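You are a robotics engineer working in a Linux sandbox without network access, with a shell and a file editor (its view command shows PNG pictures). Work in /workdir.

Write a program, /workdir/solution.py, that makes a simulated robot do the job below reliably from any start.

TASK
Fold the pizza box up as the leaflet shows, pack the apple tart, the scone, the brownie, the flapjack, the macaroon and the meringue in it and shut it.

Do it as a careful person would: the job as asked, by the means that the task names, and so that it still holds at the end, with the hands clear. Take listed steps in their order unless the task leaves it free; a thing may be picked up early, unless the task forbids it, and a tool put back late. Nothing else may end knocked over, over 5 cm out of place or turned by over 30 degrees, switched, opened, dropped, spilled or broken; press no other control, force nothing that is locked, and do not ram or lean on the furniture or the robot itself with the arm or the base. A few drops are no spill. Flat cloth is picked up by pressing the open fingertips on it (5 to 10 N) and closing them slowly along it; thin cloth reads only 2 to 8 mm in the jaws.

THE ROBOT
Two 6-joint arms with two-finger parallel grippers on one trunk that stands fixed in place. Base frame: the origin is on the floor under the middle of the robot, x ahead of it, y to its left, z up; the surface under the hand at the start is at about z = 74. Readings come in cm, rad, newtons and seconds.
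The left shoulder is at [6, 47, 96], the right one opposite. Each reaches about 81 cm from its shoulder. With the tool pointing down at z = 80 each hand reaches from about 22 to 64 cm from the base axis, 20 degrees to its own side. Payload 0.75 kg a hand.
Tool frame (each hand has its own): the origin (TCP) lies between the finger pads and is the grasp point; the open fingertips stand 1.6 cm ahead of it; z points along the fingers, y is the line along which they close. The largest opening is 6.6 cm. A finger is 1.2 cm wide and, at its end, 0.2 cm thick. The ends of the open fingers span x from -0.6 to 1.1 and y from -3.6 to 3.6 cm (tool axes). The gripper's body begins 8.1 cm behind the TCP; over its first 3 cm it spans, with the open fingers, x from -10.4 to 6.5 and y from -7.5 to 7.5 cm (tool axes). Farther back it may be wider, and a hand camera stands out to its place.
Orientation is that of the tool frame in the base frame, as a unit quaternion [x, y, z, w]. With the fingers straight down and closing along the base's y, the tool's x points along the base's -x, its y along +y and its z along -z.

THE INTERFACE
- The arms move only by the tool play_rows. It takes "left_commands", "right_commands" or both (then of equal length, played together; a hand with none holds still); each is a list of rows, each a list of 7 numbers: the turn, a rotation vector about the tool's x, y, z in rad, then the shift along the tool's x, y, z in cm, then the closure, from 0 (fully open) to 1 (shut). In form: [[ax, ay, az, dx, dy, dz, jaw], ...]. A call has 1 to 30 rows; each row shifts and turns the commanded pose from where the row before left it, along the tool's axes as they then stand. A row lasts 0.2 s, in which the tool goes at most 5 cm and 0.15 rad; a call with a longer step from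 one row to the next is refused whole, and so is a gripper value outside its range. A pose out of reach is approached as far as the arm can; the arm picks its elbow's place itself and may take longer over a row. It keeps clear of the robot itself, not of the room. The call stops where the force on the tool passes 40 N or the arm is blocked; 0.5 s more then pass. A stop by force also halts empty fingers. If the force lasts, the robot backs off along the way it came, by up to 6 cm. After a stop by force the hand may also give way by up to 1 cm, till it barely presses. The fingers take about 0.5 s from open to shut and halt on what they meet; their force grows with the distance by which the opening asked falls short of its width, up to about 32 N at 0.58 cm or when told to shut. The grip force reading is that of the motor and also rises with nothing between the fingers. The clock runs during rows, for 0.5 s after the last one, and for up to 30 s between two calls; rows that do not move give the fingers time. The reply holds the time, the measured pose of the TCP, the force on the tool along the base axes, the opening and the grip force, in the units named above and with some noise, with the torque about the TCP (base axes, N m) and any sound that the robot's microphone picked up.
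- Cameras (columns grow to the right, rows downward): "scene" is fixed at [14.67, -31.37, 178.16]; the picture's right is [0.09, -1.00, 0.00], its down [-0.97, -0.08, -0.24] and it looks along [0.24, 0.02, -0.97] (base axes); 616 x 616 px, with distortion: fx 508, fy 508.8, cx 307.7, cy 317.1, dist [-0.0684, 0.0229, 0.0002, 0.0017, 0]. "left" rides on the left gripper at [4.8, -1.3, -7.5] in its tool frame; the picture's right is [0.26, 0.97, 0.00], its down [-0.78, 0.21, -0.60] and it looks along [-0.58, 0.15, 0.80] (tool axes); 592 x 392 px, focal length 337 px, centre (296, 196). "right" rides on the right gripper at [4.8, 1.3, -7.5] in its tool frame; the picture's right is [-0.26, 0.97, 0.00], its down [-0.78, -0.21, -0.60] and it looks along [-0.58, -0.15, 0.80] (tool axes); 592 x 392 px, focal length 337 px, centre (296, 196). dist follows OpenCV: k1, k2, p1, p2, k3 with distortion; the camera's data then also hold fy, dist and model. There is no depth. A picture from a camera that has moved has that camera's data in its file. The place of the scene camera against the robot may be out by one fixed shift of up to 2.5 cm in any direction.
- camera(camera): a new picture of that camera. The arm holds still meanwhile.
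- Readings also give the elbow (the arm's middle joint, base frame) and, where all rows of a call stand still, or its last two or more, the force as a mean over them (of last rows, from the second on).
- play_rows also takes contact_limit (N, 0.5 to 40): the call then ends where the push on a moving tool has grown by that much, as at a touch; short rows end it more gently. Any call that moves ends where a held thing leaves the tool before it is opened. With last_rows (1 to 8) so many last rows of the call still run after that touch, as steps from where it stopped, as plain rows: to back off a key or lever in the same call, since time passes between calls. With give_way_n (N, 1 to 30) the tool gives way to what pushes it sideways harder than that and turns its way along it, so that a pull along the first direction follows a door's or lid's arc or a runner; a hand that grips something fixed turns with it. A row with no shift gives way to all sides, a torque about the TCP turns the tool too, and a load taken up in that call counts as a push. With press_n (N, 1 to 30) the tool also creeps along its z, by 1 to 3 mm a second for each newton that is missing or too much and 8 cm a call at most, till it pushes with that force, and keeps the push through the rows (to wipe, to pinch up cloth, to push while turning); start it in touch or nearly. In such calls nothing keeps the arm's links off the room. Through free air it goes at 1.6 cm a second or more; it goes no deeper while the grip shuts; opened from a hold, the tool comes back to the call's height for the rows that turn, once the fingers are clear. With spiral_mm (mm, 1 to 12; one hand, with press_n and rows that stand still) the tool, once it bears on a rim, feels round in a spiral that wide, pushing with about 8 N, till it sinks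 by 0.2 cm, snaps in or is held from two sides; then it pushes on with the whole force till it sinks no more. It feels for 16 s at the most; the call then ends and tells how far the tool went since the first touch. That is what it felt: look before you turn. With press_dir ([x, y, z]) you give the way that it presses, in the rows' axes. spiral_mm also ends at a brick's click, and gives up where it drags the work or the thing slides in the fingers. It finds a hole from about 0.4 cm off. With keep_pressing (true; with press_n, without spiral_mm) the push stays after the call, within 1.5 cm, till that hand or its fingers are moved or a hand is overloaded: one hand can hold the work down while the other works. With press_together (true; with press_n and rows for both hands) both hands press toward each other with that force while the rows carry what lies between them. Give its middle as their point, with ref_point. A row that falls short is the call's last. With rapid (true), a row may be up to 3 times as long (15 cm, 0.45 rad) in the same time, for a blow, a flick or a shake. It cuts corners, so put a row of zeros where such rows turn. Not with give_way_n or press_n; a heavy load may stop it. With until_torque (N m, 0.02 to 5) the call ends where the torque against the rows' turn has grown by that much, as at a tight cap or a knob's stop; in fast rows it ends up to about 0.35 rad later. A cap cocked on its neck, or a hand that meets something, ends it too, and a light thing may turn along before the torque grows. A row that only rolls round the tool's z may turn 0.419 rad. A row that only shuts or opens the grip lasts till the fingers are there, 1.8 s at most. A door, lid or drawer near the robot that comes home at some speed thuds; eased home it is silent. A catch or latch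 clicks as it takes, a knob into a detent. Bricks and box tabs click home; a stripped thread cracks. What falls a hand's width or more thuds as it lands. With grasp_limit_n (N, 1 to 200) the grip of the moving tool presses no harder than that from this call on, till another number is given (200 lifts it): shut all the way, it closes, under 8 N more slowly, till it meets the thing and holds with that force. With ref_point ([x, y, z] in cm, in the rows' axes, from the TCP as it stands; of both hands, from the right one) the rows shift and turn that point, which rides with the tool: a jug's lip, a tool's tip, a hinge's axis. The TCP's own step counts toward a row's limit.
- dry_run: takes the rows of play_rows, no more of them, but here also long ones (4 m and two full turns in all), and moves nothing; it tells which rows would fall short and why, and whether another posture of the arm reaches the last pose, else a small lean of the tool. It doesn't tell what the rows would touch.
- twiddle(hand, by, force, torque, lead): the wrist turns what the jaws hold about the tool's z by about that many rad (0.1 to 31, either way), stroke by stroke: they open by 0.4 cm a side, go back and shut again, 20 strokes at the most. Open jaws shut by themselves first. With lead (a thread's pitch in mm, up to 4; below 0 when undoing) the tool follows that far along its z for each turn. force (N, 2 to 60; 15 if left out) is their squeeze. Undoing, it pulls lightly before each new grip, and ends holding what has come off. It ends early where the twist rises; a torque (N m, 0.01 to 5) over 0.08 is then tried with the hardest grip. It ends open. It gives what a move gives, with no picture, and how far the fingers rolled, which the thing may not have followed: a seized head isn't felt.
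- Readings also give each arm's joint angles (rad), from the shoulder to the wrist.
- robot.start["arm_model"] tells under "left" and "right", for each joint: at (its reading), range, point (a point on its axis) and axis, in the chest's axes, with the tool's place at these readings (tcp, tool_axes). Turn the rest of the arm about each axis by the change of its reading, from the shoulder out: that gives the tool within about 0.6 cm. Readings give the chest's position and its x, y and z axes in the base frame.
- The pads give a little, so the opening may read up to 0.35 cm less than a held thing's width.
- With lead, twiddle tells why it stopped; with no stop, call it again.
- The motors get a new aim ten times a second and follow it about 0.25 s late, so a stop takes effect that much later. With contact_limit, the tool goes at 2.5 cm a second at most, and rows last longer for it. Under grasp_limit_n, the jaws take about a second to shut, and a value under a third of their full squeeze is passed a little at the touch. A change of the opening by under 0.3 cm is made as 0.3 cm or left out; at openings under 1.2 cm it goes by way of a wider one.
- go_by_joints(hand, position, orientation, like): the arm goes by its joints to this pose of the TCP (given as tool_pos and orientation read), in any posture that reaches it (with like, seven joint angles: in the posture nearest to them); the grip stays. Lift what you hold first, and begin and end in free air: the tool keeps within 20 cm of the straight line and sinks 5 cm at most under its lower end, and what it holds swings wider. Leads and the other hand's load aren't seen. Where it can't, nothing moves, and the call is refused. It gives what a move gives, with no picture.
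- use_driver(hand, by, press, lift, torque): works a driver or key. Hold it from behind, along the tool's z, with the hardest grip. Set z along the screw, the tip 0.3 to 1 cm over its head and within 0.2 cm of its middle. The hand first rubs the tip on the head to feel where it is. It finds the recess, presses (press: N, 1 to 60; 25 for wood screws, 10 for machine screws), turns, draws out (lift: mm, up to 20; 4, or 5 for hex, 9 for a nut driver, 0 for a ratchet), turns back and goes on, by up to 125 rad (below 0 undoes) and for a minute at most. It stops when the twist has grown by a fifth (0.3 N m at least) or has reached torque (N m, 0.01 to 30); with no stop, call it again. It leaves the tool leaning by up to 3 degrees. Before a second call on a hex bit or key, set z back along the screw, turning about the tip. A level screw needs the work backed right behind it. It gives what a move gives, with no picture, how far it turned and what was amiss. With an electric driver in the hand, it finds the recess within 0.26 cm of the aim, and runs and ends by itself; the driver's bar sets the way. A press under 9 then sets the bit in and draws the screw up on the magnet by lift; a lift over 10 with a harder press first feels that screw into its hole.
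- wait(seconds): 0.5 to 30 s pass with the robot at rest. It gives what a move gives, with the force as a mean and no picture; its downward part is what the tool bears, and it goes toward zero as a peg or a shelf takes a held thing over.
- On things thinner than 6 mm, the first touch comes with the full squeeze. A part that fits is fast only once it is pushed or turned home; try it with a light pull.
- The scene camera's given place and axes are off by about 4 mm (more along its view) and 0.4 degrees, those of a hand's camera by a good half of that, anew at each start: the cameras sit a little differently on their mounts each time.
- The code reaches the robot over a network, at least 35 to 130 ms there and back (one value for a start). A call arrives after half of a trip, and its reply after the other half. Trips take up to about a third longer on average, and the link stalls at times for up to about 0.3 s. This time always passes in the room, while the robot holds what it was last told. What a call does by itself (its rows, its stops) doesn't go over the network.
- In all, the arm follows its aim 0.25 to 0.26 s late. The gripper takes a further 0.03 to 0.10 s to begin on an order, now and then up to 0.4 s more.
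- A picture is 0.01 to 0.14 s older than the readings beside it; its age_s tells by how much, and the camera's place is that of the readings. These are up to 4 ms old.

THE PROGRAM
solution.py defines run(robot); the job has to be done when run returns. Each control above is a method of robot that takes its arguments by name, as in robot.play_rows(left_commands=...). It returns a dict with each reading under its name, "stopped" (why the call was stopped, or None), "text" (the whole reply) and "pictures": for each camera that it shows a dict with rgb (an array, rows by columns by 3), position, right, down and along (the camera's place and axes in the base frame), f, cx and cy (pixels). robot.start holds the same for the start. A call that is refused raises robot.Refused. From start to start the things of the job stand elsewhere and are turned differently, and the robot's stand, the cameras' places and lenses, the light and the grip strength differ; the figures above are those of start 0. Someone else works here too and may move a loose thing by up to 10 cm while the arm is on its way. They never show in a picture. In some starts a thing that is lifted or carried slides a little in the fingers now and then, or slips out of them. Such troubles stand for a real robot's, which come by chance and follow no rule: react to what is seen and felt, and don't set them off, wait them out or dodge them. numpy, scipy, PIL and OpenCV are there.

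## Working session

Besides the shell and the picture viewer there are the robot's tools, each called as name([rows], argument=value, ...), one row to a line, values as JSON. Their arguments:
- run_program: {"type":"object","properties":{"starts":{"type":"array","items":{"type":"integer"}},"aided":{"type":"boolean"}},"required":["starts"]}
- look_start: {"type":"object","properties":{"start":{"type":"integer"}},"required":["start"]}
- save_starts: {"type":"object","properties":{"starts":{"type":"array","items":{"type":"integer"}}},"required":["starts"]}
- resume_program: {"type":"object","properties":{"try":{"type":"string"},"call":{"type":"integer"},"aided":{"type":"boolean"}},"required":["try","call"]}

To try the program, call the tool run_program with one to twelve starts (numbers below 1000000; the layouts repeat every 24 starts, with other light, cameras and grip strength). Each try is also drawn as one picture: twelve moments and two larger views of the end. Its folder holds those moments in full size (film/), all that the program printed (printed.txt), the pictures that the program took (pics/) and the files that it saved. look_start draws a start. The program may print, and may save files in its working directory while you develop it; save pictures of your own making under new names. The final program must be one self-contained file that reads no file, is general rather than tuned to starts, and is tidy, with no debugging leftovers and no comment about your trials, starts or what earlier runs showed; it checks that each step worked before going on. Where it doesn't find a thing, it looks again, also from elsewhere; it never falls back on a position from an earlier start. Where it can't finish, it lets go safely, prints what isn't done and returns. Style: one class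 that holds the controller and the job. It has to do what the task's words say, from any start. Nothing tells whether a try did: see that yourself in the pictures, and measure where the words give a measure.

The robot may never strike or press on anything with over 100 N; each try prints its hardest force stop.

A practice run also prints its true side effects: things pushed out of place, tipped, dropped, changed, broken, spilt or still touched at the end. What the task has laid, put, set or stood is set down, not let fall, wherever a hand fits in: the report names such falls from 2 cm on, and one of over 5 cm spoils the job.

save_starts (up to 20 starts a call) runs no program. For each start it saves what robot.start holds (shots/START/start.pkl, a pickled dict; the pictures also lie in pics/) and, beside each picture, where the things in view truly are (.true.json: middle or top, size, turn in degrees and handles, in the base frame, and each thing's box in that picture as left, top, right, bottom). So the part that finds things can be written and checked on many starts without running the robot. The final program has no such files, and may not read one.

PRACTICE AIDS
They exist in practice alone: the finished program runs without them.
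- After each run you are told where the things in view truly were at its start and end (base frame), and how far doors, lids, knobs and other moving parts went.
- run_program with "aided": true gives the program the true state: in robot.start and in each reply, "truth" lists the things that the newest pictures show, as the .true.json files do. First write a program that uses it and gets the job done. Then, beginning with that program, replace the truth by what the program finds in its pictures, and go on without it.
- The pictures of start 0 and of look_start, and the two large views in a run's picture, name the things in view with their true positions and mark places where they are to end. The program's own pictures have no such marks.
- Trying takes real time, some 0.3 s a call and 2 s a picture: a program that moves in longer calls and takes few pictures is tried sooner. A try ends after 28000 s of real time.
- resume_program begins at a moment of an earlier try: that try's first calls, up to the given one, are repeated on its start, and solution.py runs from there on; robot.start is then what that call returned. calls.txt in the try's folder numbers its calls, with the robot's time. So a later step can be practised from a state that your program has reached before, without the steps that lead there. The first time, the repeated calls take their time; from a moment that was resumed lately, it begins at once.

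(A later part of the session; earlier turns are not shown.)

```bash
cd /workdir; cat src/d_fold.py
```

```text
    # ---------------------------------------------------------------- moves that fold card

    def crease(self, name):
        """A point of a panel's crease on the table, the way out along the flat panel, and the panel's width."""
        (x, y), out, width = PANELS[name].crease, PANELS[name].out, PANELS[name].width
        self.origin = vec(x, y, 0)
        return self.at(x, y), turn(UP, self.yaw + out) @ X, width

    def stance(self, hinge, out, least, most, leans=(0, 8, -8, 16, -16, 24, -24)):
        """The hand's axes across a crease that keep the joints off their limits while it rolls from least to most.

        Also tells which finger is the outer one, how far the tip's corner hangs down and how far the roll can go."""
        axis, best = np.cross(out, UP), None
        for lean, outer in itertools.product(leans, (1, -1)):
            axes = np.column_stack([np.cross(UP, outer * out), outer * out, -UP]) @ turn(Y, lean)
            q, worst, reached = None, 0.25, least
            for roll in np.linspace(least, most, 16):
                rolled = turn(axis, roll) @ axes
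                q = self.posture(hinge + 2 * rolled[:, 1] * outer - 0.5 * rolled[:, 2], rolled, near=q)
                if joint_margin(q) < 0.1:
                    break
                worst, reached = min(worst, joint_margin(q), abs(q[4]) - 0.08), roll
            score = reached / 50 + worst - abs(lean) * 1e-3
            if best is None or score > best[0]:
                best = score, axes, outer, max(0.6 * axes[2, 0], -1.1 * axes[2, 0]), reached
        return best[1:]

    def finger_aim(self, tip, axes, finger, opening, push=0.0, closing=None):
        """The waypoint that puts one fingertip (or with 0 their middle) at tip."""
        return aim(tip - axes @ vec(0, finger * opening / 2, TIP), axes, opening if closing is None else closing, push)

    def persist(self, *waypoints, hand="right", **options):
        """A loaded move that goes on where it is cut short only because the card has shifted in the jaws."""
        for _ in range(4):
            if self.move(*waypoints, hand=hand, loaded=True, **options):
                return True
            if "left the tool" not in (self.reading["stopped"] or ""):
                break
            place, axes = self.pose(hand)
            gaps = [np.linalg.norm(w[0] - place) + 5 * np.linalg.norm(rotvec(axes.T @ w[1])) for w in waypoints]
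            waypoints = waypoints[int(np.argmin(gaps)):]
        return False

    def pivot(self, out, finger, push, roll=0.0, opening=None, closing=None, slide=0.0, gain=0.7, rate=2.5, **options):
        """Rolls the hand and changes its opening about a fingertip that presses with the given push.

        With closing the jaws are told to close without the hand making up for it."""
        bias, now, tip = self.feel(), self.opening(), self.fingertip(finger)
        _, axes, felt = self.goal["right"]
        to = now if opening is None else opening
        count, way = math.ceil(max(abs(roll) / rate, abs(to - now) / 0.4, 1)), []
        for part in np.arange(1, count + 1) / count:
            goal = self.finger_aim(tip + out * slide * part, turn(np.cross(out, UP), roll * part) @ axes, finger,
                                   now + (to - now) * part, felt + (push - felt) * gain * min(1, 2 * part))
            way.append(aim(*goal[:2], closing if opening is None else goal[2], goal[3]))
        return self.move(*way, way[-1], way[-1], loaded=True, bias=bias, swing=8, **options)

    def overloaded(self):
        return "force" in (self.reading["stopped"] or "")

    def bearing(self, out):
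        """Where the table's push on the fingertips acts: from -0.5 at the inner tip to 0.5 at the outer one."""
        force, moment = self.force(), np.array(self.reading["right_moment"])
        return (100 * moment @ np.cross(out, UP) - TIP * force @ out) / max(force[2], 5.0) / self.opening()

    def held_angle(self, hinge, out, width, outer):
        """The angle at which the outer finger holds a panel: by its edge or, once it leans past the finger, by its face."""
        tip, across = self.fingertip(outer) - hinge - UP * CARD / 2, outer * self.pose()[1][:, 1]
        if tip @ across < 0:
            return math.degrees(math.atan2(tip[2], tip @ out)) - 1.5
        return math.degrees(math.atan2(across[2], across @ out) + math.acos(min((tip @ across + 0.33) / width, 1)))

    def prise(self, name, angle, to=100, width=None):
        """Raises a flat or low panel: one fingertip pins the card behind the crease, the other lifts the panel's edge."""
        hinge, out, own_width = self.crease(name)
        axes, outer, heel, most = self.stance(hinge, out, -8, 48)
        width = width or own_width
        reach = width * cosd(angle)
        wide, axes = min(OPEN, reach + 1.9), turn(np.cross(out, UP), -7) @ axes

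        def grasp(rolled):
            stage = 2 * angle + 1.25 * rolled
            down, squeeze = np.interp(stage, (16, 40, 70), (28, 21, 16)), np.interp(stage, (14, 24, 36, 56), (19, 15, 10, 6))
            return -down * UP - min(0.42 * down, 0.65 * squeeze * cosd(rolled)) * out, float(squeeze)

        tip = hinge + out * (reach + min(0.8, (OPEN - reach) / 2))
        above = self.finger_aim(tip + UP * (heel + 0.8), axes, outer, wide)
        self.travel(above[0] + UP * (1 + width * sind(angle)), axes, opening=wide, floor=self.headroom())
        self.settle(*above[:2])
        self.shift(-0.7 * UP, step=0.5)
        (push, pinch), rolled = grasp(0), -2
        self.pivot(out, outer, -8 * UP, gain=1)
        light = push * (0.35, 0.35, 0.85)
        self.pivot(out, outer, light, gain=0.85, roll=1.5)
        for _ in range(14):
            self.tell(f'level {math.degrees(math.asin(outer*self.pose()[1][2,1])):.1f} b {self.bearing(out):.2f}')
            level = self.bearing(out) < 0.25 and self.force()[2] > 8
            if level or self.overloaded() or abs((self.fingertip(outer) - tip) @ out) > 1.5:
                break
            self.pivot(out, outer, light, roll=0.7 + angle / 50)
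        for force, limit in ((light, 7), (push, pinch)):
            if level and not self.overloaded():
                self.pivot(out, -outer, force, closing=min(reach - 0.3, self.opening() - 0.8), grasp_limit_n=limit)
        self.tell(f'pinch b {self.bearing(out):.2f}')
        hinge = hinge + out * ((self.fingertip(outer) - hinge) @ out - reach + 0.12)
        while level and rolled < most - 1 and not self.overloaded() and (self.reading["right_gripper_force"] > 2.5 or angle > 15):
            missing = to - self.held_angle(hinge, out, width, outer)
            if missing < 2.5:
                break
            roll = min(np.interp(rolled + angle, (0, 8, 25), (1.5, 3, 6)), most - rolled, max(missing / 1.5, 2))
            rolled += roll
            push, pinch = grasp(rolled)
            self.pivot(out, -outer, push, roll=roll, closing=self.opening() - np.clip(0.07 * missing, 0.35, 0.8), grasp_limit_n=pinch)
            self.tell(f'rolled {rolled:.0f} held {self.held_angle(hinge, out, width, outer):.0f}')
        self.pivot(out, -outer, -8 * UP, closing=min(OPEN, self.opening() + 0.8))
        self.pivot(out, -outer, -8 * UP, roll=min(0, 6 - rolled), opening=OPEN, rate=7, grasp_limit_n=200)
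        self.shift(0.4 * out + UP * (2.5 + width * sind(angle + 20)), step=1.5)
        self.tell('off')

    def pin(self, hinge, out, inset, stance, over):
        """Comes down astride a crease and presses the inner fingertip on the card that far behind it."""
        axes, outer, heel, _ = stance
        tip = hinge - inset * out + UP * (CARD + heel)
        above = self.finger_aim(tip + UP * (over + 0.8), axes, -outer, OPEN)
        self.travel(above[0] + UP, axes, opening=OPEN, floor=self.headroom())
        self.settle(*above[:2])
        self.move(self.finger_aim(tip + 0.4 * UP, axes, -outer, OPEN), self.finger_aim(tip, axes, -outer, OPEN, 5), step=0.8)
        self.pivot(out, -outer, -18 * UP - 3 * out, gain=0.9)

    def fold_over(self, name, angle, to, lean=45, width=None, rise=0.0):
        """Folds a half-raised panel by closing the jaws on it, with one fingertip pinning the card behind its crease.

        rise is how high over that crease the panel's own begins."""
        hinge, out, own_width = self.crease(name)
        stance = _, outer, _, lean = self.stance(hinge, out, -3, lean)
        width = width or own_width
        inset = min(OPEN - 0.75 - max(width * cosd(angle), 0) - rise / 2, width + 0.3 - 1.5 * rise)

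        def gap(fold, roll):
            if fold < 90 + roll:
                return width * cosd(fold - roll) + CARD / 2 * sind(fold - roll) + (rise - CARD / 2) * sind(roll) + inset * cosd(roll)
            return (inset * sind(fold) + CARD / 2 * (1 + cosd(fold)) - rise * cosd(fold)) / sind(fold - roll)

        def farthest(fold):
            return min(fold, lean + math.degrees(math.acos(max((0.3 - inset * cosd(lean)) / width, -1))))

        roomy = inset > 0.7 * width
        to = farthest(to if roomy else min(to, 130))
        self.pin(hinge, out, inset, stance, rise + width * sind(angle))
        self.tell(f'down inset {inset:.1f} to {to:.0f} lean {lean:.0f}')
        push, upright = -22 * UP - 2 * out, min(to, 90 + lean)
        for third in (1, 2, 3):
            self.pivot(out, -outer, push, roll=lean / 3, rate=5, grasp_limit_n=20,
                       opening=min(OPEN, gap(angle + (upright - angle) * third / 3, lean * third / 3)))
        if to > upright:
            self.pivot(out, -outer, push, opening=gap(to, lean))
        for _ in range(2 * roomy):
            inset, held = (hinge - self.fingertip(-outer)) @ out, self.held_angle(hinge + rise * UP, out, width, outer)
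            self.tell(f'fold {to:.0f} held {held:.0f}')
            if gap(held, lean) - gap(farthest(to), lean) > 0.12 and not self.overloaded():
                self.pivot(out, -outer, push, opening=self.opening() + gap(farthest(to), lean) - gap(held, lean))
        self.pause(1.5)
        self.tell('folded')
        self.pivot(out, -outer, push / 2, roll=-lean / 2, opening=min(OPEN, inset + 2.2), rate=7, grasp_limit_n=200)
        self.pivot(out, -outer, push / 3, roll=-lean / 2, opening=OPEN, rate=7)
        self.shift(UP * (width + 1.5), step=1.5)
        self.tell('off')

    def take_side(self, name, along):
        """Grips a standing side by its faces; returns the pose of the hand."""
        hinge, out, width = self.crease(name)
        hinge, angle = hinge + turn(UP, self.yaw) @ Y * along, self.angles[name]
        axes = self.stance(hinge, out, angle - 90, 0)[0]
        rolled = turn(np.cross(out, UP), angle - 90)
        above, astride = (self.finger_aim(hinge + rolled @ UP * radius, rolled @ axes, 0, 2.4) for radius in (width + 1, width - 2.1))
        self.travel(*above[:2], opening=2.4, floor=self.headroom())
        self.move(astride, step=1.5)
        self.tell('astride')
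        self.grip(0, grasp_limit_n=200)
        self.tell('gripped')
        return astride[:2]

    def slide_box(self, name, x, y, yaw):
        """Slides the box to a place by one of its standing sides, turning it only once it is well on its way."""
        place, axes = self.take_side(name, along=1.0 if self.packed else 4.0)
        change, goal, way = wrap(yaw - self.yaw), vec(x, y, TABLE), []
        for shifted, turned in ((0.3, 0), (0.6, 0.15), (0.85, 0.45), (1, 0.75), (1, 1)):
            spun = turn(UP, change * turned)
            way.append(aim(self.centre + (goal - self.centre) * shifted + spun @ (place - self.centre), spun @ axes, 0))
        if self.opening() < 0.6:
            self.persist(*way, step=1.0, swing=2.5)
        self.tell('carried')
        now, now_axes = self.pose()
        spun = turn(UP, heading(now_axes[:, 1]) - heading(axes[:, 1]))
        self.centre = vec(*(now + spun @ (self.centre - place))[:2], TABLE)
        self.yaw += heading(spun[:, 0])
        self.move(*[aim(now, now_axes, 2.4)] * 2, aim(now + 5 * UP, now_axes), loaded=True, step=1.5)

    def swing_ear(self, name, to):
        """Takes an ear by its faces and swings it in about its upright crease, pressing the box down so that it stays."""
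        side, end = (1 if "right" in name else -1), (1 if "back" in name else -1)
        self.origin = vec(9.65 * side, 9.82 * end, 0)
        box, lean, angle = turn(UP, self.yaw), min(self.angles[PANELS[name].parent], 90), self.angles[name]
        up = box @ vec(side * cosd(lean), 0, sind(lean))
        hinge, along = self.at(*PANELS[name].crease, CARD / 2), box @ Y * end

        def holding(fold, opening, finger, height=2.9, force=0.0):
            reach = turn(up, fold * side * end) @ along
            axes = np.column_stack([finger * reach, np.cross(-up, finger * reach), -up])
            return self.finger_aim(hinge + reach * (4.2 - 0.25 * finger) + up * height, axes, 0, opening, force)

        def margin(finger):
            middle = self.posture(*holding((angle + to) / 2, 0, finger)[:2])
            return min(joint_margin(self.posture(*holding(fold, 0, finger)[:2], near=middle)) for fold in folds)

        folds, rest, height = np.linspace(angle, to, 24), 0.65 * (to - 14), 2.9
        finger = max((1, -1), key=margin)
        self.travel(*holding(angle, 3, finger, 6)[:2], opening=3, floor=self.headroom())
        self.move(holding(angle, 3, finger), step=1.5)
        self.tell('astride')
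        self.grip(0, grasp_limit_n=200)
        self.tell('gripped')
        for chunk in ([angle], *np.array_split(folds[1:], 5), [to] * 8, *np.array_split(np.linspace(to, rest, 11)[1:], 2)):
            self.persist(*(holding(fold, 0, finger, height, 9) for fold in chunk))
            height = float(np.clip(height + 0.025 * (self.force()[2] - 9), 2.3, 3.0))
            self.tell(f'ear {chunk[-1]:.0f} {height:.2f}')
        self.move(holding(rest, 2.5, finger, height, 5), *[holding(rest, 2.5, finger)] * 2, holding(rest, 2.5, finger, 6.5),
                  loaded=True, step=1.5)
        self.tell('off')

    def crease_wall_top(self, pinch):
        """Creases the narrow wall top: with the front wall pinned, the outer fingertip drags the standing inner wall up."""
        hinge, out, _ = self.crease("wall top")
        stance = _, outer, _, _ = self.stance(hinge, out, -8, 16)
        slope = self.angles["wall top"] + self.angles["inner wall"]
        inset = min(OPEN - 1.0 - PANELS["inner wall"].width * cosd(slope), 1.8)
        self.pin(hinge, out, inset, stance, 0.7 + PANELS["inner wall"].width * sind(slope))
        self.tell(f'down inset {inset:.1f}')
        self.pivot(out, -outer, -20 * UP - 4 * out, roll=-1, opening=inset + 2.4, grasp_limit_n=12)
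        self.pivot(out, -outer, -20 * UP - 4 * out, roll=-3, opening=inset + 1.0)
        push, first = -29 * (UP + 0.27 * out), None
        for squeeze, most in ((pinch, 13), (pinch + 2, 8)):
            self.pivot(out, -outer, push, gain=0.9)
            self.pivot(out, -outer, push, closing=self.opening() - 0.8, grasp_limit_n=15)
            first, rolled = first or self.opening(), 0
            self.tell('pinched')
            while rolled < most and first - self.opening() < 0.5 and not self.overloaded():
                rolled += 2.2
                self.pivot(out, -outer, push, roll=2.2, closing=self.opening() - 0.8, grasp_limit_n=squeeze)
                self.tell(f'lift {rolled:.0f}')
            if most < 13 or first - self.opening() > 0.5 or self.overloaded() or (hinge - self.fingertip(-outer)) @ out < inset - 0.7:
                break
            for _ in range(2):
                self.pivot(out, -outer, -22 * UP - 2 * out, roll=-rolled / 2, opening=inset + 1.5, grasp_limit_n=20)
            self.pivot(out, -outer, push, opening=inset + 1.0)
        self.pivot(out, -outer, -8 * UP, roll=4 - rolled, opening=4.5, grasp_limit_n=200)
        self.shift(7 * UP, step=1.5)
        self.tell('off')

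    def roll_in(self):
        """Drags the front wall upright by the foot of the inner wall, rolls that down over the ears and pushes its tabs home.

        The box slides along under the hand: only the friction that the fingertip's push gives it holds the wall up.
        The hand leans along the wall, so that its body can bear on the wall top while the jaws hold the tabs over their slots."""
        hinge, out, _ = self.crease("front wall")
        axes, outer, heel, _ = self.stance(hinge - 3 * out, out, -27, 8, leans=(31,))
        hinge, wall, clicks = hinge + 6.5 * unit(axes[:, 0] * (1, 1, 0)), self.angles["front wall"], self.clicks

        def leading(inward, height, opening=4.8, roll=27, push=0.0):
            return self.finger_aim(hinge - inward * out + UP * (height + heel), turn(np.cross(out, UP), -roll) @ axes, -outer, opening, push)

        inward, height = 2.75 - 5 * cosd(wall), 3.0 + 5 * sind(wall)
        above = leading(inward - 1.2, height + 1.8)
        self.travel(above[0] + UP, above[1], opening=4.8, floor=self.headroom())
        self.settle(*above[:2])
        self.move(leading(inward, height), step=0.5, grasp_limit_n=25)
        self.tell('on')
        for point in ROLL_IN:
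            for _ in range(4):
                self.persist(leading(*point), step=0.4)
                self.tell(f'lever {point}')
                jammed = self.overloaded() or self.force()[2] > 6 + point[-1]
                if not jammed:
                    break
                self.move(aim(self.pose()[0] + 0.35 * UP, self.pose()[1]), loaded=True)     # a dragged ear springs back
                self.tell('relieve')
            if jammed and self.fingertip(-outer)[2] > TABLE + heel + point[1] + 1.1:
                break
        else:
            for _ in range(3):
                self.grip(0, grasp_limit_n=25)
                self.tell('pinch')
                self.pivot(out, 0, -2 * UP, roll=-8, closing=0)         # lifts the tabs where they drag on the base
                self.tell('rocked')
                if self.opening() < 1.05:
                    break
                self.pivot(out, 0, -2 * UP, roll=8, closing=0, grasp_limit_n=4)
            for force, roll in ((10, 7), (18, 0), (25, 0), (30, 0), (30, 0), (30, -3), (30, 3)):
                if self.clicks < clicks + 2 and self.fingertip(0)[2] > TABLE + heel + 0.4 and not self.overloaded():
                    self.pivot(out, 0, -force * UP, roll=roll, closing=0, gain=0.9, grasp_limit_n=8)
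                    self.tell(f'bear {force}')
        self.centre = self.centre - out * max((hinge - self.fingertip(outer)) @ out, 0)
        self.pivot(out, 0, -5 * UP, closing=OPEN, gain=1, grasp_limit_n=200)
        self.tell('open')
        self.shift(6 * UP)
        self.tell('off')

    def seat_front(self):
        """Presses on the wall top with both fingertips till the tabs are home in their slots."""
        hinge, out, _ = self.crease("front wall")
        axes, _, heel, _ = self.stance(hinge, np.cross(UP, out), -3, 3)
        top = hinge - 0.4 * out + UP * (5.5 + heel) - 0.25 * axes[:, 0]
        above = self.finger_aim(top + UP, axes, 0, OPEN)
        self.travel(*above[:2], opening=OPEN, floor=self.headroom())
        self.settle(*above[:2])
        self.move(self.finger_aim(top, axes, 0, OPEN, 4), step=0.4)
        for force in (10, 18, 26, 31, 31):
            if not self.overloaded():
                self.pivot(out, 0, -force * UP, gain=0.9)
                self.tell(f'press {force}')
        self.pivot(out, 0, -3 * UP, gain=1)
        self.shift(4 * UP)
        self.tell('off')

    # ---------------------------------------------------------------- the steps of the leaflet

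    def look_along(self, name, free, guesses=({},)):
        """Looks along a crease, with the hand turned as it works there."""
        hinge, out, _ = self.crease(name)
        facing = heading(-self.stance(hinge, out, -8, 48)[0][:, 0]) - self.yaw
        self.look(*self.on_box(hinge + 2 * out)[:2], facing, free, guesses)

    def stand_up(self, name, least, fold, lean=45):
        """Creases a panel so far that it stays at an angle of least or more by itself."""
        self.look_along(name, {})
        for _ in range(9):
            angle = self.angles[name]
            if angle >= least:
                return
            if angle < 33:
                self.prise(name, max(angle, 0), to=min(fold, 105))
            else:
                self.fold_over(name, angle, fold, lean)
                fold, least = (fold + 3, least - 2) if angle > 0.8 * least else (fold, least)
            self.look_along(name, {name: (0, 72) if angle < 33 else (45, 108)})
        raise Unfinished(f"the {name} does not stay up")

    def move_box(self, side, x, y, yaw, within=2.0):
        """Slides the box to a place unless it is near it; tells whether it had to."""
        for attempt in range(4):
            if np.linalg.norm(self.centre[:2] - (x, y)) < within and abs(wrap(self.yaw - yaw)) < 2 + within:
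                return attempt > 0
            self.slide_box(side, x, y, yaw)
            self.look_along(side, {side: (60, 105)})
        raise Unfinished("the box could not be slid into reach")

    def fold_sides(self):
        first, second = SIDES if self.centre[0] > 43 else SIDES[::-1]
        self.stand_up(first, 90, 160)
        self.move_box(first, *WORK_PLACE)
        self.stand_up(second, 90, 160)

    def fold_ears(self, end, least, fold):
        for side in ("right", "left"):
            name = f"{side} {end} ear"
            x, y = PANELS[name].crease
            for attempt in range(5):
                self.move_box("right side", *WORK_PLACE, within=6)
                self.look(x, y, 180, {name: (45, 108) if attempt else (-54, 12), f"{side} side": (75, 99)})
                if self.angles[name] > least - 3 * attempt:
                    break
                self.swing_ear(name, fold + 3 * attempt)
            else:
                raise Unfinished(f"the {name} does not stay folded")

    def crease_front(self):
        """Creases the inner wall, the wall top and the front wall in turn."""
        self.look_along("front wall", {})
        for attempt in range(7):
            if self.angles["inner wall"] > 39 - attempt:
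                break
            self.prise("inner wall", max(self.angles["inner wall"], 0), to=88)
            self.look_along("front wall", {"inner wall": (0, 57)})
        else:
            raise Unfinished("the inner wall could not be raised")
        for attempt in range(9):
            wall, slope = self.angles["front wall"], self.angles["wall top"] + self.angles["inner wall"]
            if wall > 36:
                return
            if wall > 10 or (slope > 85 and attempt):
                self.prise("front wall", max(wall, 0), to=92, width=5.3)
                self.look_along("front wall", {"front wall": (0, 51), "inner wall": (-39, 60)})
                continue
            if slope > 64 and attempt:
                self.fold_over("wall top", slope, 146 + 6 * attempt, width=4.9, rise=WALL_TOP)
            else:
                self.crease_wall_top(min(18 + attempt, 22))
            self.angles["wall top"] = 48.0
            self.look_along("front wall", {"inner wall": (-39, 60)})
        raise Unfinished("the front wall could not be raised")

    def lock_front(self):
        """Rolls the front wall and the inner wall over the ears and seats the tabs."""
        clicks, rolled = self.clicks, dict.fromkeys(FRONT, 90.0)
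        loose = {"front wall": (15, 96), "inner wall": (12, 120)}
        for _ in range(8):
            wall = self.angles["front wall"]
            if wall > 80:
                self.seat_front()
            elif wall < 36:
                self.prise("front wall", wall, to=92, width=5.3)
            elif not self.move_box("right side", *WORK_PLACE, within=7):
                self.roll_in()
                self.angles.update(rolled)
                self.find_box(self.yaw + np.arange(-12, 13, 3))
            self.look_along("front wall", loose, (rolled, {"wall top": 48.0, "inner wall": 45.0}))
            if self.angles["front wall"] > 80 and self.clicks > clicks + 1 and wall > 80:
                self.angles.update(rolled, **{name: 90.0 for name in (*SIDES, "right front ear", "left front ear")})
                return
        raise Unfinished("the front wall is not locked")

    def fold_box(self):
        """Does the leaflet's steps up to those that shut the box."""
        self.fold_sides()
        self.fold_ears("front", 82, 156)
        self.crease_front()
        self.lock_front()
        self.fold_ears("back", 84, 158)
        for name, least, fold, lean in (("right wing", 90, 158, 45), ("left wing", 90, 158, 45), ("flap", 62, 124, 35)):
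            self.move_box("right side", *WORK_PLACE, within=6)
            self.stand_up(name, least, fold, lean)
```

```bash
cd /workdir; cat src/e_pack.py
```

```text
    # ---------------------------------------------------------------- seeing the pastries

    def tone_map(self, view, near, radius, height, cell):
        """The picture laid flat at a height, as the logarithms of brightness, red / green and green / blue."""
        steps = np.arange(-round(radius / cell), round(radius / cell) + 1) * cell
        ground = near + np.stack([*np.meshgrid(steps, steps, indexing="ij"), np.full((len(steps),) * 2, height)], axis=-1)
        red, green, blue = np.moveaxis(sample(view.colours, view.pixels(ground)), -1, 0)
        tones = np.dstack([(red + green + blue) / 3, red - green, green - blue])
        tones[(ground[..., 0] < 22) | (ground[..., 0] > 71) | ((ground - view.place) @ view.axes[:, 2] < 1)] = math.nan
        return cv2.GaussianBlur(tones, (3, 3), 0.7)

    def table_tone(self, view):
        tones = self.tone_map(view, vec(46, -15, TABLE), 45, 0, 0.5).reshape(-1, 3)
        tones = tones[tones[:, 0] > np.nanpercentile(tones[:, 0], 90) - 0.6]
        warmth = tones[:, 1] + tones[:, 2]
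        return np.median(tones[warmth < np.percentile(warmth, 20) + 0.12], axis=0) * (0, 1, 1)

    def match_pastry(self, view, table, kind, near, radius, cell, yaws):
        """The pastry within radius of a place that fits the picture best, by its outline and its colour."""
        tones, margin = self.tone_map(view, near, radius + 3.6, kind.rim_height, cell), round(3.6 / cell)
        size = len(tones) - 2 * margin
        slopes = np.nan_to_num(np.gradient(tones / np.float32((1.0, 0.4, 0.45)), cell, axis=(0, 1)))
        edges = [np.tanh(np.linalg.norm(slopes[0] * cosd(out) + slopes[1] * sind(out), axis=-1) / 0.6) for out in range(0, 180, 15)]
        edges = [cv2.GaussianBlur(edge - 0.5 * edges[number - 6], (0, 0), 0.1 / cell) for number, edge in enumerate(edges)]

        def mean_at(points):
            return np.mean([layer[x:x + size, y:y + size] for layer, point in points
                            for x, y in [np.round(point[:2] / cell).astype(int) + margin]], axis=0)

        rim, smooth = Pastry(kind._replace(round=True), near).rim(), cv2.blur(np.nan_to_num(tones - table), (3, 3))
        seen = mean_at((smooth, point * part) for point, _ in rim[::2] for part in (0.3, 0.65))
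        seen[..., 0] -= mean_at((smooth[..., 0], 3.4 * unit(point)) for point, _ in rim)
        tint = vec(0, *kind.colour[1:])
        gap, way = seen - kind.colour, unit(tint)
        misfit = (gap[..., 0] / 0.3) ** 2 + (gap @ way / (0.06 + 0.2 * tint @ way)) ** 2 + (gap @ np.cross(X, way) / (0.05 + 0.07 * tint @ way)) ** 2
        found = []
        for yaw in yaws:
            scores = mean_at((edges[round(out / 15) % 12], point) for point, out in Pastry(kind, near, yaw).rim()) / (1 + (misfit / 7) ** 2)
            best = np.unravel_index(scores.argmax(), scores.shape)
            found.append(Pastry(kind, near + vec(*np.subtract(best, size // 2) * cell, 0), yaw, float(scores.max())))
        return max(found, key=lambda pastry: pastry.score)

    def spot_pastry(self, view, name, near, radius):
        """What looks most like the named pastry in a picture, within radius of a place."""
        kind, table = KINDS[name], self.table_tone(view)
        rough = self.match_pastry(view, table, kind, near, radius, 0.2, (0,) if kind.round else range(0, 180, 10))
        best = self.match_pastry(view, table, kind, rough.spot, 0.5, 0.07, (0,) if kind.round else rough.yaw + np.arange(-8, 9, 2))
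        return best._replace(score=rough.score)

    def survey(self):
        """Finds the loose pastries: with the scene camera and, where that leaves a doubt, with the right hand's."""
        def views():
            yield self.find_box(self.yaw + np.arange(-45, 46, 3))[0]
            for focus in (vec(x, y, TABLE) for y in (0, -18, -40) for x in (54, 36)):
                roll = turn(UP, heading(focus - shoulder("right")))
                tries = (self.view_of(focus, roll @ turn(Y, -lean) @ DOWN, "right", 24) for lean in (-12, 0, 12, 24))
                yield from itertools.islice(filter(None, tries), 1)

        seen, found = [], {}
        for view in views():
            seen += [(name, self.spot_pastry(view, name, vec(46, -22, TABLE), 42)) for name in KINDS]
            found = {}
            for name, pastry in sorted(seen, key=lambda one: -one[1].score):
                if (name not in found and pastry.score > (0.62 if name in self.packed else 0.38)
                        and all(other.distance(pastry.spot) > 0.5 for other in found.values())):
                    found[name] = pastry
            if all(name in self.packed or name in found and found[name].score > 0.55 for name in KINDS):
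                break
        self.loose = {name: pastry for name, pastry in found.items() if np.abs(self.on_box(pastry.spot)).max() > 9}
        self.packed = {name: self.on_box(found[name].spot) if name in found else self.packed[name]
                       for name in {*found, *self.packed} - {*self.loose}}

    def sight_pastries(self, view, hand, count):
        """The pastries' rims in the picture of an arm that has been measured by only so many others."""
        points, pixels, normals = [], [], []
        for name, known in self.loose.items():
            seen = self.spot_pastry(view, name, known.spot, 6 if count < 2 else 2.5)
            rim = np.array([point for point, _ in known.rim()]) + known.kind.rim_height * UP
            if seen.score > 0.58:
                middle = view.pixels(seen.spot + rim.mean(0))
                points += [self.on_box(known.spot + point) for point in rim]
                pixels += list(view.pixels(seen.spot + rim))
                normals += [unit(pixel - middle) / 3 for pixel in view.pixels(seen.spot + rim)]
        return Fit((), {}, float(len(points) > 24), *map(np.array, (points, pixels, normals)))

    # ---------------------------------------------------------------- packing

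    def grasp_axes(self, jaw, tilt):
        """The hand's axes with the jaws closing along the heading jaw and the fingers tilted about that line."""
        return turn(UP, jaw - 90) @ turn(Y, -tilt) @ DOWN

    def grasp_place(self, spot, axes):
        """The TCP's place for a pastry that stands at spot, with the fingertips' lowest corner just over its foot."""
        height = max(0.6 * axes[2, 0], -1.1 * axes[2, 0]) - TIP * axes[2, 2] + 0.4
        return vec(*(spot - axes[:, 2] * (1.0 - height) / axes[2, 2] - 0.25 * axes[:, 0])[:2], spot[2] + height)

    def reachable(self, place, axes, hand):
        """Whether the arm gets there, and 7 cm higher, without being stretched out or near a joint's stop."""
        postures = [self.posture(place + UP * up, axes, hand) for up in (0, 7)]
        return all(joint_margin(q) > 0.1 and q[2] > 0.42 and q[4] > 0.25 for q in postures)

    def best_grasp(self, name, hands, tilts):
        """The cheapest way to take a loose pastry with room for the fingers, or None."""
        pastry, found = self.loose[name], []
        ways = ([(jaw, pastry.kind.width) for jaw in range(-180, 180, 15)] if pastry.kind.round else
                [(pastry.yaw + quarter, pastry.kind.width if quarter % 180 else pastry.kind.length) for quarter in (0, 90, 180, 270)])
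        for hand, (jaw, width) in itertools.product(hands, ways):
            for tilt in tilts:
                axes = self.grasp_axes(jaw, tilt)
                if self.reachable(self.grasp_place(pastry.spot, axes), axes, hand):
                    fingers = [pastry.spot + axes @ vec(0, side * min(OPEN, width + 2) / 2, -back) for side in (-1, 1) for back in (0, 3)]
                    room = min([self.loose[other].distance(finger) for other in self.loose if other != name for finger in fingers] + [2.0])
                    askew = abs(wrap(jaw - 90 - heading(pastry.spot - shoulder(hand))))
                    found.append(Grasp(tilt + 20 * (2 - room) ** 2 + askew / 15 + 12 * (width > 5) + 4 * (hand == "left"), hand, jaw, tilt, width))
                    break
        return min(found, default=None)

    def holds(self, grasp):
        return abs(self.opening(grasp.hand) - grasp.width + 0.2) < 0.9

    def pick(self, name, grasp):
        """Takes a pastry gently, after a close look at it; tells whether it is in the jaws."""
        hand, pastry, wide = grasp.hand, self.loose[name], min(OPEN, grasp.width + 2.1)
        axes = self.grasp_axes(grasp.jaw, grasp.tilt)
        self.park("left" if hand == "right" else "right")
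        self.travel(self.grasp_place(pastry.spot, axes) + axes @ vec(2.2, 0, -7), axes, hand, opening=OPEN, floor=9)
        self.pause(0.5)
        seen = self.spot_pastry(self.view(hand), name, pastry.spot, 2.4)
        self.tell(f'close look {name} {seen.score:.2f} {seen.spot - pastry.spot}', hand)
        if seen.score < 0.38 or np.linalg.norm(seen.spot - pastry.spot) > 2:
            return False
        axes = turn(UP, 0 if pastry.kind.round else np.clip(wrap(seen.yaw - pastry.yaw, 90), -12, 12)) @ axes
        trust = np.interp(grasp.tilt, (20, 40), (0.65, 0.4)) if np.linalg.norm(seen.spot - pastry.spot) < 1.4 else 1
        place = self.grasp_place(pastry.spot + trust * (seen.spot - pastry.spot), axes)
        self.settle(place + 3 * UP, axes, hand, opening=wide)
        for above in (0.6, 0):
            self.move(aim(place + above * UP, axes), hand=hand, step=1.0)
        self.tell('astride', hand)
        self.grip(0, hand, grasp_limit_n=3)
        self.tell('gripped', hand)
        return self.holds(grasp)

    def carry(self, grasp, spot, jaw):
        """Carries the held pastry low over the table and sets it down at a spot; tells whether it got there."""
        hand, (start, start_axes) = grasp.hand, self.pose(grasp.hand)
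        axes = self.grasp_axes(jaw, grasp.tilt)
        place = self.grasp_place(spot, axes)
        place[2] = start[2] + spot[2] - TABLE
        stages = [(place, 3.2)]
        if spot[2] > TABLE:
            stages = [(self.centre + 19 * unit((start - self.centre) * (1, 1, 0)) + (start[2] - TABLE) * UP, 3.2), (place, 6.2)]
        for to, clear in stages:
            for _ in range(3):
                if not self.holds(grasp) or self.travel(to + clear * UP, axes, hand, floor=to[2] + clear - TABLE):
                    break
        self.tell('over', hand)
        there = self.holds(grasp) and np.linalg.norm((self.pose(hand)[0] - place)[:2]) < 1.5
        if there:
            self.move(aim(place + UP, axes), hand=hand, step=1.5)
            self.move(aim(place, axes), hand=hand, step=0.4)
            self.tell('down', hand)
            there = self.holds(grasp)
            self.grip(self.opening(hand) + 1.1, hand)
            self.shift(6.2 * UP, hand, step=1.5)
        return there

    def free_place(self, places, taken, wanted):
        """The first of the places that is as far as wanted from all taken ones, else the farthest."""
        return max(places, key=lambda place: min([wanted] + [math.dist(place[:2], other[:2]) for other in taken]))

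    def fetch(self, name):
        """Puts a pastry in the box or, if it lies too far off for that, nearer to it; tells whether all went as meant."""
        near = self.best_grasp(name, ["right"], range(0, 16, 3))
        grasp = near if near and near.cost < 45 else self.best_grasp(name, HANDS, range(15, 46, 3))
        if grasp is None:
            raise Unfinished(f"the {name} is out of reach")
        if not self.pick(name, grasp):
            return False
        pastry = self.loose.pop(name)
        if grasp.hand == "right" and grasp.tilt <= 15:
            cell = self.free_place([*CELLS, *itertools.product(range(-6, 7), range(-5, 6))], self.packed.values(), 5.3)
            done = self.carry(grasp, self.at(*cell, CARD), self.yaw - 90)
            self.packed.update({name: vec(*cell, 0)} if done else {})
            return done

        def facing(spot):
            return heading(spot - shoulder(grasp.hand)) + 90

        spots = [spot for spot in (vec(x, y, TABLE) for x in (36, 31, 40, 44, 48) for y in (-2, -6, 2))
                 for axes in [self.grasp_axes(facing(spot), grasp.tilt)] if self.reachable(self.grasp_place(spot, axes), axes, grasp.hand)]
        spot = self.free_place(spots or [pastry.spot], [other.spot for other in self.loose.values()], 9)
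        jaw = facing(spot)
        self.loose[name] = pastry._replace(spot=spot, yaw=pastry.yaw + jaw - grasp.jaw)
        return self.carry(grasp, spot, jaw)

    def put_down(self, hand):
        """Lowers what a hand may still hold to the table, opens the jaws and lifts the hand."""
        place, axes = self.pose(hand)
        if self.closure[hand] == 1 and self.opening(hand) > 2:
            self.move(aim(vec(*place[:2], self.grasp_place(vec(0, 0, TABLE + CARD), axes)[2]), axes), hand=hand, step=0.8, contact_limit=12)
        self.grip(min(OPEN, self.opening(hand) + 1.5), hand)
        self.shift(max(TABLE + 9 - self.pose(hand)[0][2], 0) * UP, hand, step=1.5)

    def pack(self):
        """Packs the pastries, those nearest to the right arm first."""
        self.survey()
        self.calibrate("left", 6, [self.on_box(pastry.spot)[:2] for pastry in self.loose.values()] or [(0, 0)], self.sight_pastries)
        for _ in range(24):
            name = min(self.loose, key=lambda name: np.linalg.norm(self.loose[name].spot - shoulder("right")), default=None)
            if name is None or not self.fetch(name):
                for hand in HANDS:
                    self.put_down(hand)
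                self.survey()
                if not self.loose:
                    break
        missing = [name for name in KINDS if name not in self.packed]
        if missing:
            raise Unfinished("not packed: " + ", ".join(missing))
```

```bash
cd /workdir; cat src/f_lid.py src/run.py src/dev.py
```

```text
    # ---------------------------------------------------------------- shutting the box

    def on_lid(self, wall, slope, along, inward=0.0, x=0.0):
        """The point that far along the lid and inward from it, with the back wall and the lid at these angles to the table."""
        return self.at(*(vec(x, 10.16, CARD / 2) + turn(X, wall) @ Y * 5.07 + turn(X, slope) @ vec(0, along, inward)))

    def lid_axes(self, roll):
        """A hand's axes across the lid's creases, with its wrist leaning toward the box's front by roll."""
        return turn(UP, self.yaw) @ turn(X, 180 + roll)

    def hold_box(self):
        """The left hand takes the near side and presses it down."""
        place, axes, *_ = self.finger_aim(self.at(9.65, -4.3, 3.2), self.grasp_axes(self.yaw + 180, 45), 0, 2.3)
        self.travel(place + 4 * UP, axes, "left", opening=2.3, floor=11)
        self.settle(place + 3 * UP, axes, "left")
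        self.move(aim(place, axes), hand="left", step=1.0)
        self.tell('astride', 'left')
        self.grip(0, "left", grasp_limit_n=200)
        self.move(aim(*self.goal["left"][:2], 0, 5), hand="left", loaded=True)
        self.tell('held', 'left')

    def let_box_go(self):
        self.move(aim(*self.goal["left"][:2]), hand="left", loaded=True)
        self.grip(2.2, "left")
        self.shift(UP - 15 * self.pose("left")[1][:, 2], "left", step=1.5)

    def lift_lid(self):
        """Creases the back wall by lifting the lid by its flap, and leaves it half raised."""
        def holding(slope, lag=0.0, opening=0.0, radius=1.8, pull=0.0):
            axes = self.lid_axes(slope + self.angles["flap"] - 90 - lag)
            return self.finger_aim(self.on_lid(0.9 * slope, slope, 19.37, x=-2) - radius * axes[:, 2], axes @ turn(Y, -24), 0, opening,
                                   turn(UP, self.yaw) @ turn(X, slope) @ Y * pull)

        start = self.angles["back wall"] + self.angles["lid"]
        self.travel(*holding(start, 0, 4, 5)[:2], opening=4, floor=self.headroom())
        self.move(holding(start, 0, 4), step=1.5)
        self.tell('astride')
        self.grip(0, grasp_limit_n=200)
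        self.tell('gripped')
        for chunk in np.array_split(np.linspace(start, 100, 31)[1:], 3):
            self.persist(*(holding(slope, np.interp(slope, (0, 20, 70, 100), (0, 8, 12, 24)), pull=np.interp(slope, (10, 30), (0, 1.5)))
                           for slope in chunk))
            self.tell(f'lift {chunk[-1]:.0f}')
        self.pause(2)
        self.persist(*(holding(slope, np.interp(slope, (55, 96), (-15, 20))) for slope in range(96, 44, -3)))
        self.tell('back')
        self.move(*[holding(45, 0, 3)] * 2, holding(45, 0, 3, 7), loaded=True, step=1.5)
        self.tell('off')
        self.angles["back wall"] = max(start, 30.0)

    def lower_lid(self):
        """Pushes the lid over from behind, and keeps it down with its flap just over the front wall."""
        def behind(slope, along=16.5, clear=0.0):
            return self.finger_aim(self.on_lid(min(np.interp(slope, (30, 110), (30, 90)), slope), slope, along, -0.35 - clear),
                                   self.lid_axes(-np.interp(slope, (30, 60, 110, 165), (50, 42, 30, 0))), 0, 0)

        start = min(self.angles["back wall"] + self.angles["lid"] - 6, 140)
        place, axes, *_ = behind(start, 24, 2.5)
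        self.travel(place + 8 * UP, axes, opening=0, floor=self.headroom() + 4)
        self.move(behind(start, 24, 2.5), behind(start, clear=2.5), step=1.5, grasp_limit_n=200)
        self.tell('behind')
        if self.closure["left"] == 1:
            self.move(*map(behind, np.linspace(start, 112, 22)), loaded=True)
            self.tell('push 112')
            self.let_box_go()
            start = 112
        self.move(*map(behind, np.linspace(start, 152, 9)), loaded=True, step=1.0)
        self.tell('push 152')
        self.move(self.finger_aim(self.on_lid(90, 153, 10, -0.3), self.lid_axes(-35), 0, 0), loaded=True, step=1.0)
        self.tell('slid')

    def tuck_flap(self):
        """The left hand's fingers bend the flap under the lid and bring both down, while the right hand backs the box."""
        def astride(slope, ahead, clear=0.0):
            axes = self.lid_axes(slope - 141)
            return self.finger_aim(self.on_lid(90, slope, 16.7 + ahead, 1.07) - clear * axes[:, 2], axes, 0, 3.9)

        def backing(behind, height):
            return self.finger_aim(self.at(0, 10.16 + behind, height), self.lid_axes(-35), 0, 0)

        self.travel(*astride(152, 11, 1)[:2], "left", opening=3.9, floor=17)
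        self.settle(*astride(152, 4.6, 2.5)[:2], "left")
        self.move(astride(152, 2.6, 1), astride(158, 2.4), hand="left", step=1.0)
        self.tell('block', 'left')
        self.move(backing(3, 8.2), backing(1.5, 4), step=2)
        self.settle(*backing(0.3, 4)[:2])
        self.tell('backstop')
        for slope, ahead in ((158, 1.2), (159, 0.5), (160, 0), (164, 0), (167, 0), (170, 0), (172.5, 0)):
            self.move(astride(slope, ahead), hand="left", loaded=True, step=0.6)
            self.tell(f'tuck {slope}', 'left')
        upper = self.fingertip(-1, "left")
        self.move(*(self.finger_aim(upper, self.lid_axes(roll), -1, opening) for roll, opening in ((24, 4.4), (18, 5.0))),
                  hand="left", loaded=True, step=0.6)
        self.tell('rolled', 'left')
        self.shift(self.lid_axes(18) @ vec(0, 0.8, -3.5), "left", step=0.6)
        self.tell('withdrawn', 'left')
        self.move(backing(2.5, 11), step=1.5)
        self.park("left")

    def press_lid(self):
        def pressing(height, push=0.0):
            return self.finger_aim(self.at(0, -7, height), self.lid_axes(-20), 0, 0, push)

        self.travel(*pressing(11)[:2], opening=0, floor=12)
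        self.move(pressing(8), step=1.0)
        self.move(pressing(5.4), pressing(5.1, 5), loaded=True, step=0.5)
        self.tell('pressed')
        self.move(pressing(12), loaded=True, step=1.0)
        self.tell('off')

    def shut_box(self):
        """Folds the back wall up and the lid down, with the wings and the flap inside."""
        self.look_along("right side", {})
        self.move_box("right side", *LID_PLACE, within=1.5)
        self.look(0, 8, 180)
        self.park("right")
        self.calibrate("left", 5, ((0, 0), (8, -6), (0, -8), (8, 6), (-6, -6)), self.sight_box)
        self.park("left")
        for _ in range(7):
            slope = self.angles["back wall"] + self.angles["lid"]
            if slope > 174:
                return
            if slope < 100 and self.closure["left"] < 1:
                self.hold_box()
            if slope < 20:
                self.lift_lid()
                self.look(0, 22, 180, {"back wall": (3, 54), "flap": (45, 96)}, height=24)
                continue
            if slope < 165:
                self.lower_lid()
                self.tuck_flap()
            self.press_lid()
            self.angles.update({"back wall": 89.0, "lid": 91.0, "flap": 88.0})
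            self.look(0, -3, 180, {"lid": (30, 96)}, height=26)
        raise Unfinished("the lid does not stay shut")

    # ---------------------------------------------------------------- the job

    def run(self):
        steps = {"finding the blank": self.take_bearings, "folding the box": self.fold_box,
                 "packing the pastries": self.pack, "shutting the box": self.shut_box}
        for number, step in enumerate(steps.values()):
            try:
                step()
            except (Unfinished, self.robot.Refused) as trouble:
                print(f"Not done: {', '.join([*steps][number:])}: {trouble}.")
                break
        else:
            print("The box is folded, packed and shut.")
        for hand in HANDS:
            try:
                self.put_down(hand)
                self.park(hand)
            except (Unfinished, self.robot.Refused) as trouble:
                print(f"The {hand} hand is not clear of the work: {trouble}.")


def run(robot):
    PizzaBoxJob(robot).run()


# ======================================================= development harness
import pickle, base64, time, re
np.set_printoptions(precision=2, suppress=True, linewidth=220)
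LOG=open('log.txt','w')
def log(*a):
    print(*a,file=LOG); LOG.flush()
class Spy:
    def __init__(s, robot, n):
        s.r=robot; s.start=robot.start; s.Refused=robot.Refused; s.n=n; s.truth={}; s.fresh=[]; s.note(robot.start)
    def note(s, r):
        if r.get('truth'):
            s.fresh=[t['name'] for t in r['truth']]
            for t in r['truth']: s.truth[t['name']]=t
        return r
    def __getattr__(s, k):
        def f(**kw):
            r=getattr(s.r,k)(**kw); s.n+=1
            if r.get('stopped'): log(f'  [{s.n}] STOP', r['stopped'].replace('stopped in ','').replace(' (right hand)','')[:70])
            for l in r['text'].split('\n'):
                if 'out of reach' in l or 'sound' in l or 'hear' in l or 'click' in l or 'thud' in l: log(f'  [{s.n}] !!', l[:200])
            return s.note(r)
        return f
SHORT={'right side':'Rs','left side':'Ls','front wall':'Fw','wall top':'Wt','inner wall':'Iw','right front ear':'Rfe','left front ear':'Lfe','right back ear':'Rbe','left back ear':'Lbe','back wall':'Bw','lid':'Lid','right wing':'Rw','left wing':'Lw','flap':'Fl'}
def own(k): return k[10:].replace('lid ','')
class Dev(PizzaBoxJob):
    gauge=None; cheat=True; nlook=0; origin=np.zeros(3)
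    def raw_box(s):
        T=s.robot.truth; b=T['pizza box']; c=vec(*b['centre'][:2],TABLE); yaw=b['yaw']
        P={'right side':(9.65,0),'left side':(-9.65,0),'front wall':(0,-10.17),'back wall':(0,10.16)}
        pr=[(vec(*P[k],0),vec(*T['pizza box '+k]['pivot'][:2],TABLE)) for k in P if 'pizza box '+k in s.robot.fresh]+[(vec(0,0,0),c)]
        if len(pr)>2:
            a=np.array([p[0] for p in pr]); w=np.array([p[1] for p in pr]); a0,w0=a.mean(0),w.mean(0); a=a-a0; w=w-w0
            yaw=math.degrees(math.atan2((a[:,0]*w[:,1]-a[:,1]*w[:,0]).sum(),(a[:,:2]*w[:,:2]).sum())); c=w0-turn(UP,yaw)@a0
        return c,yaw
    def to_mine(s,p):
        if s.gauge is None: return p
        return s.gauge[0]+turn(UP,s.gauge[2])@(p-s.gauge[1])
    def true_box(s):
        c,yaw=s.raw_box(); return s.to_mine(c),yaw+(s.gauge[2] if s.gauge else 0)
    def set_gauge(s):
        if s.robot.truth:
            c,yaw=s.raw_box(); s.gauge=(s.centre.copy(),c,wrap(s.yaw-yaw)); log('gauge',s.centre-c,round(s.gauge[2],2))
    def true_angles(s):
        T=s.robot.truth; a={own(k):t['now'] for k,t in T.items() if 'now' in t and own(k) in SHORT}
        if 'pizza box lid' in s.robot.fresh and 'pizza box back wall' not in s.robot.fresh:
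            c,yaw=s.raw_box(); p=turn(UP,-yaw)@(vec(*T['pizza box lid']['pivot'])-c); a['back wall']=math.degrees(math.atan2(p[2]-0.15,p[1]-10.16))
        return a
    def fresh(s): return {own(k) for k in s.robot.fresh}|({'back wall'} if 'pizza box lid' in s.robot.fresh else set())
    def keep(s,view,**kw):
        s.nlook+=1
        img=cv2.imencode('.jpg',np.clip(np.exp(view.colours)-6+.5,0,255).astype(np.uint8),[cv2.IMWRITE_JPEG_QUALITY,97,cv2.IMWRITE_JPEG_SAMPLING_FACTOR,cv2.IMWRITE_JPEG_SAMPLING_FACTOR_444])[1]
        rec=dict(img=img,cam=tuple(view[1:]),before=(s.centre.copy(),s.yaw,dict(s.angles)),n=s.robot.n,**kw)
        if s.robot.truth: rec.update(box=s.true_box(),angles=s.true_angles(),fresh=s.fresh(),things={k:{**t,'centre':s.to_mine(vec(*t['centre']))} for k,t in s.robot.truth.items() if not k.startswith('pizza') and 'centre' in t})
        with open('looks.pkl','ab') as f: pickle.dump(rec,f)
    def accept(s,view,fit,focus,free):
        s.keep(view,focus=focus,free=dict(free),fit=(fit.pose,fit.angles,fit.quality))
        ok=super().accept(view,fit,focus,free); txt=''
        if s.robot.truth:
            c,yaw=s.true_box(); A=s.true_angles(); loc=turn(UP,-s.yaw)@(focus-s.centre); err=(fit.pose[1]+fit.pose[0]@loc-c-turn(UP,yaw)@loc)[:2]; dy=wrap(heading(fit.pose[0][:,0])-yaw)
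            txt=f"err {err} {dy:.1f} "+' '.join(f"{SHORT[k]}={fit.angles[k]:.0f}/{A.get(k,0):.0f}{'' if k in s.fresh() else '?'}" for k in free)
            s._bad=np.linalg.norm(err)>0.5 or abs(dy)>1.5 or not ok
        else: txt=f"box {fit.pose[1][0]:.1f},{fit.pose[1][1]:.1f},{heading(fit.pose[0][:,0])%360:.1f} "+' '.join(f"{SHORT[k]}={fit.angles[k]:.0f}" for k in free)
        log(f"{s.robot.n} LOOK{s.nlook} q {fit.quality:.2f} {txt}")
        s._looked=True; s._free=list(free)
        return ok or (s.cheat and bool(s.robot.truth))
    def adopt(s,fit):
        super().adopt(fit)
        if s.cheat and s.robot.truth and getattr(s,'_looked',False):
            A=s.true_angles()
            for k in s._free:
                if k not in s.fresh(): continue
                v=A[k]+(A['wall top']-s.angles['wall top'] if k=='inner wall' else 0)
                if abs(s.angles[k]-v)>7: log('   CHEAT',k,round(s.angles[k]),'->',round(v)); s.angles[k]=v
            if s._bad: log('   CHEAT pose'); s.centre,s.yaw=s.true_box()
        s._looked=False
    def tell(s,tag='',hand='right'):
        p,R=s.pose(hand); o=s.opening(hand); txt=''
        c,yaw=s.true_box() if s.robot.truth else (s.centre,s.yaw); B=turn(UP,yaw)
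        tips=[B.T@(p+R@vec(0,k*o/2,TIP)-c)-s.origin for k in (-1,1)]
        txt=f"{np.round(tips[0],1)}{np.round(tips[1],1)}"
        if s.robot.truth:
            b=s.robot.truth['pizza box']
            txt+=f" box {c[0]:.1f},{c[1]:.1f},{yaw%360:.1f}"+(f" z{b['centre'][2]} t{b['tilt']}" if b['tilt'] or b['centre'][2]>74.2 else '')+' '+' '.join(f"{SHORT[k]}={v:.0f}" for k,v in s.true_angles().items() if abs(v)>1.5 and k in s.fresh())
        r=s.reading
        log(re.sub(' +',' ',f"{s.robot.n} {tag}: op {o:.2f}/{r[hand+'_gripper_force']:.0f} F{np.round(s.force(hand)).astype(int)} M{np.round(r[hand+'_moment'],1)} {txt}").replace('[ ','['))
    def true_spot(s,n): return s.to_mine(vec(*s.robot.truth[n]['centre'][:2],TABLE))
    def view(s,camera):
        v=super().view(camera); s._cam=camera; return v
    def spot_pastry(s,view,name,near,radius):
        p=super().spot_pastry(view,name,near,radius)
        if getattr(s,'_kept',None) is not view: s._kept=view; s.keep(view,kind='pastry',camera=s._cam,name=name,near=near,radius=radius)
        if radius==2.4 and s.robot.truth: log(f'   close {name} {s._cam} score {p.score:.2f} err {(p.spot-s.true_spot(name))[:2]} yaw {wrap(p.yaw-s.robot.truth[name]["yaw"],90):.0f}')
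        return p
    def survey(s):
        super().survey(); T=s.robot.truth
        log(s.robot.n,'survey',' '.join(f"{n[:4]} {p.score:.2f}"+(f" {np.linalg.norm(p.spot-s.true_spot(n)):.1f}" if T else f"{p.spot[:2]}") for n,p in s.loose.items()),'| packed',' '.join(f"{n[:4]}{np.round(p[:2],1)}" for n,p in s.packed.items()))
    def carry(s,grasp,spot,jaw):
        r=super().carry(grasp,spot,jaw); n=s._name
        if s.robot.truth: t=s.robot.truth[n]; log(f"   carried {r} off {(s.true_spot(n)-spot)[:2]} z {t['foot_top_z'][0]} tilt {t['tilt']}")
        return r
    def pick(s,name,grasp):
        s._name=name; log('-- pick',name,s.loose[name].spot[:2],grasp.hand,f'cost {grasp.cost:.0f} jaw {grasp.jaw:.0f} tilt {grasp.tilt} t={s.reading["time"]:.0f}'); return super().pick(name,grasp)
    def calibrate(s,hand,*a):
        super().calibrate(hand,*a); log('errors',hand,np.round(s.errors[hand]/ARM_DOUBT,1))
    def take_bearings(s):
        super().take_bearings(); s.set_gauge()
    def mark(s,name):
        s.pause(0.5)
        st={k:v for k,v in s.__dict__.items() if k not in ('robot','reading') and not k.startswith('_')}
        st['mount']={h:tuple(m[1:]) for h,m in s.mount.items()}; st['loose']={n:tuple(p[1:]) for n,p in s.loose.items()}
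        pickle.dump((s.robot.n,st,s.robot.truth),open(f'mark_{name}.pkl','wb')); log(f'== mark {name} at call {s.robot.n}, t={s.reading["time"]}')
def traced(name):
    f=getattr(PizzaBoxJob,name)
    def g(s,*a,**k):
        log('--',name,*[round(x,1) if isinstance(x,float) else x for x in a if not isinstance(x,np.ndarray)],f"t={s.reading['time']:.0f}"); return f(s,*a,**k)
    setattr(Dev,name,g)
for _n in ('prise','fold_over','slide_box','swing_ear','crease_wall_top','roll_in','seat_front','find_box','hold_box','lift_lid','lower_lid','tuck_flap','press_lid'): traced(_n)
def marked(name):
    f=getattr(PizzaBoxJob,name)
    def g(s,*a,**k):
        r=f(s,*a,**k); s.mark(name+''.join('_'+x for x in a[:1])); return r
    setattr(Dev,name,g)
for _n in ('fold_sides','fold_ears','crease_front','lock_front'): marked(_n)
def make(robot):
    if not STATE: return Dev(Spy(robot,0))
    n,st,truth=pickle.loads(base64.b64decode(STATE)); spy=Spy(robot,n); spy.truth={**truth,**spy.truth}
    d=Dev.__new__(Dev); d.robot=spy; d.reading=robot.start; d.__dict__.update(st); d.mount={h:View(None,*m) for h,m in st['mount'].items()}; d.loose={n:Pastry(KINDS[n],*p) for n,p in st.get('loose',{}).items()}; d.packed=st.get('packed',{}); d.scene_pose=st.get('scene_pose',{}); return d
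def steps(d,*names):
    import traceback
    try:
        for n in names: getattr(d,n)(); d.mark(n)
        log('ALL DONE')
    except Unfinished as e: log('UNFINISHED',e); print(e)
    except Exception: log('CRASH',traceback.format_exc()); print(traceback.format_exc()[-600:])
    for h in HANDS: d.put_down(h); d.park(h)
    d.keep(d.view('scene'),kind='scene'); log('time',d.reading['time'])
```

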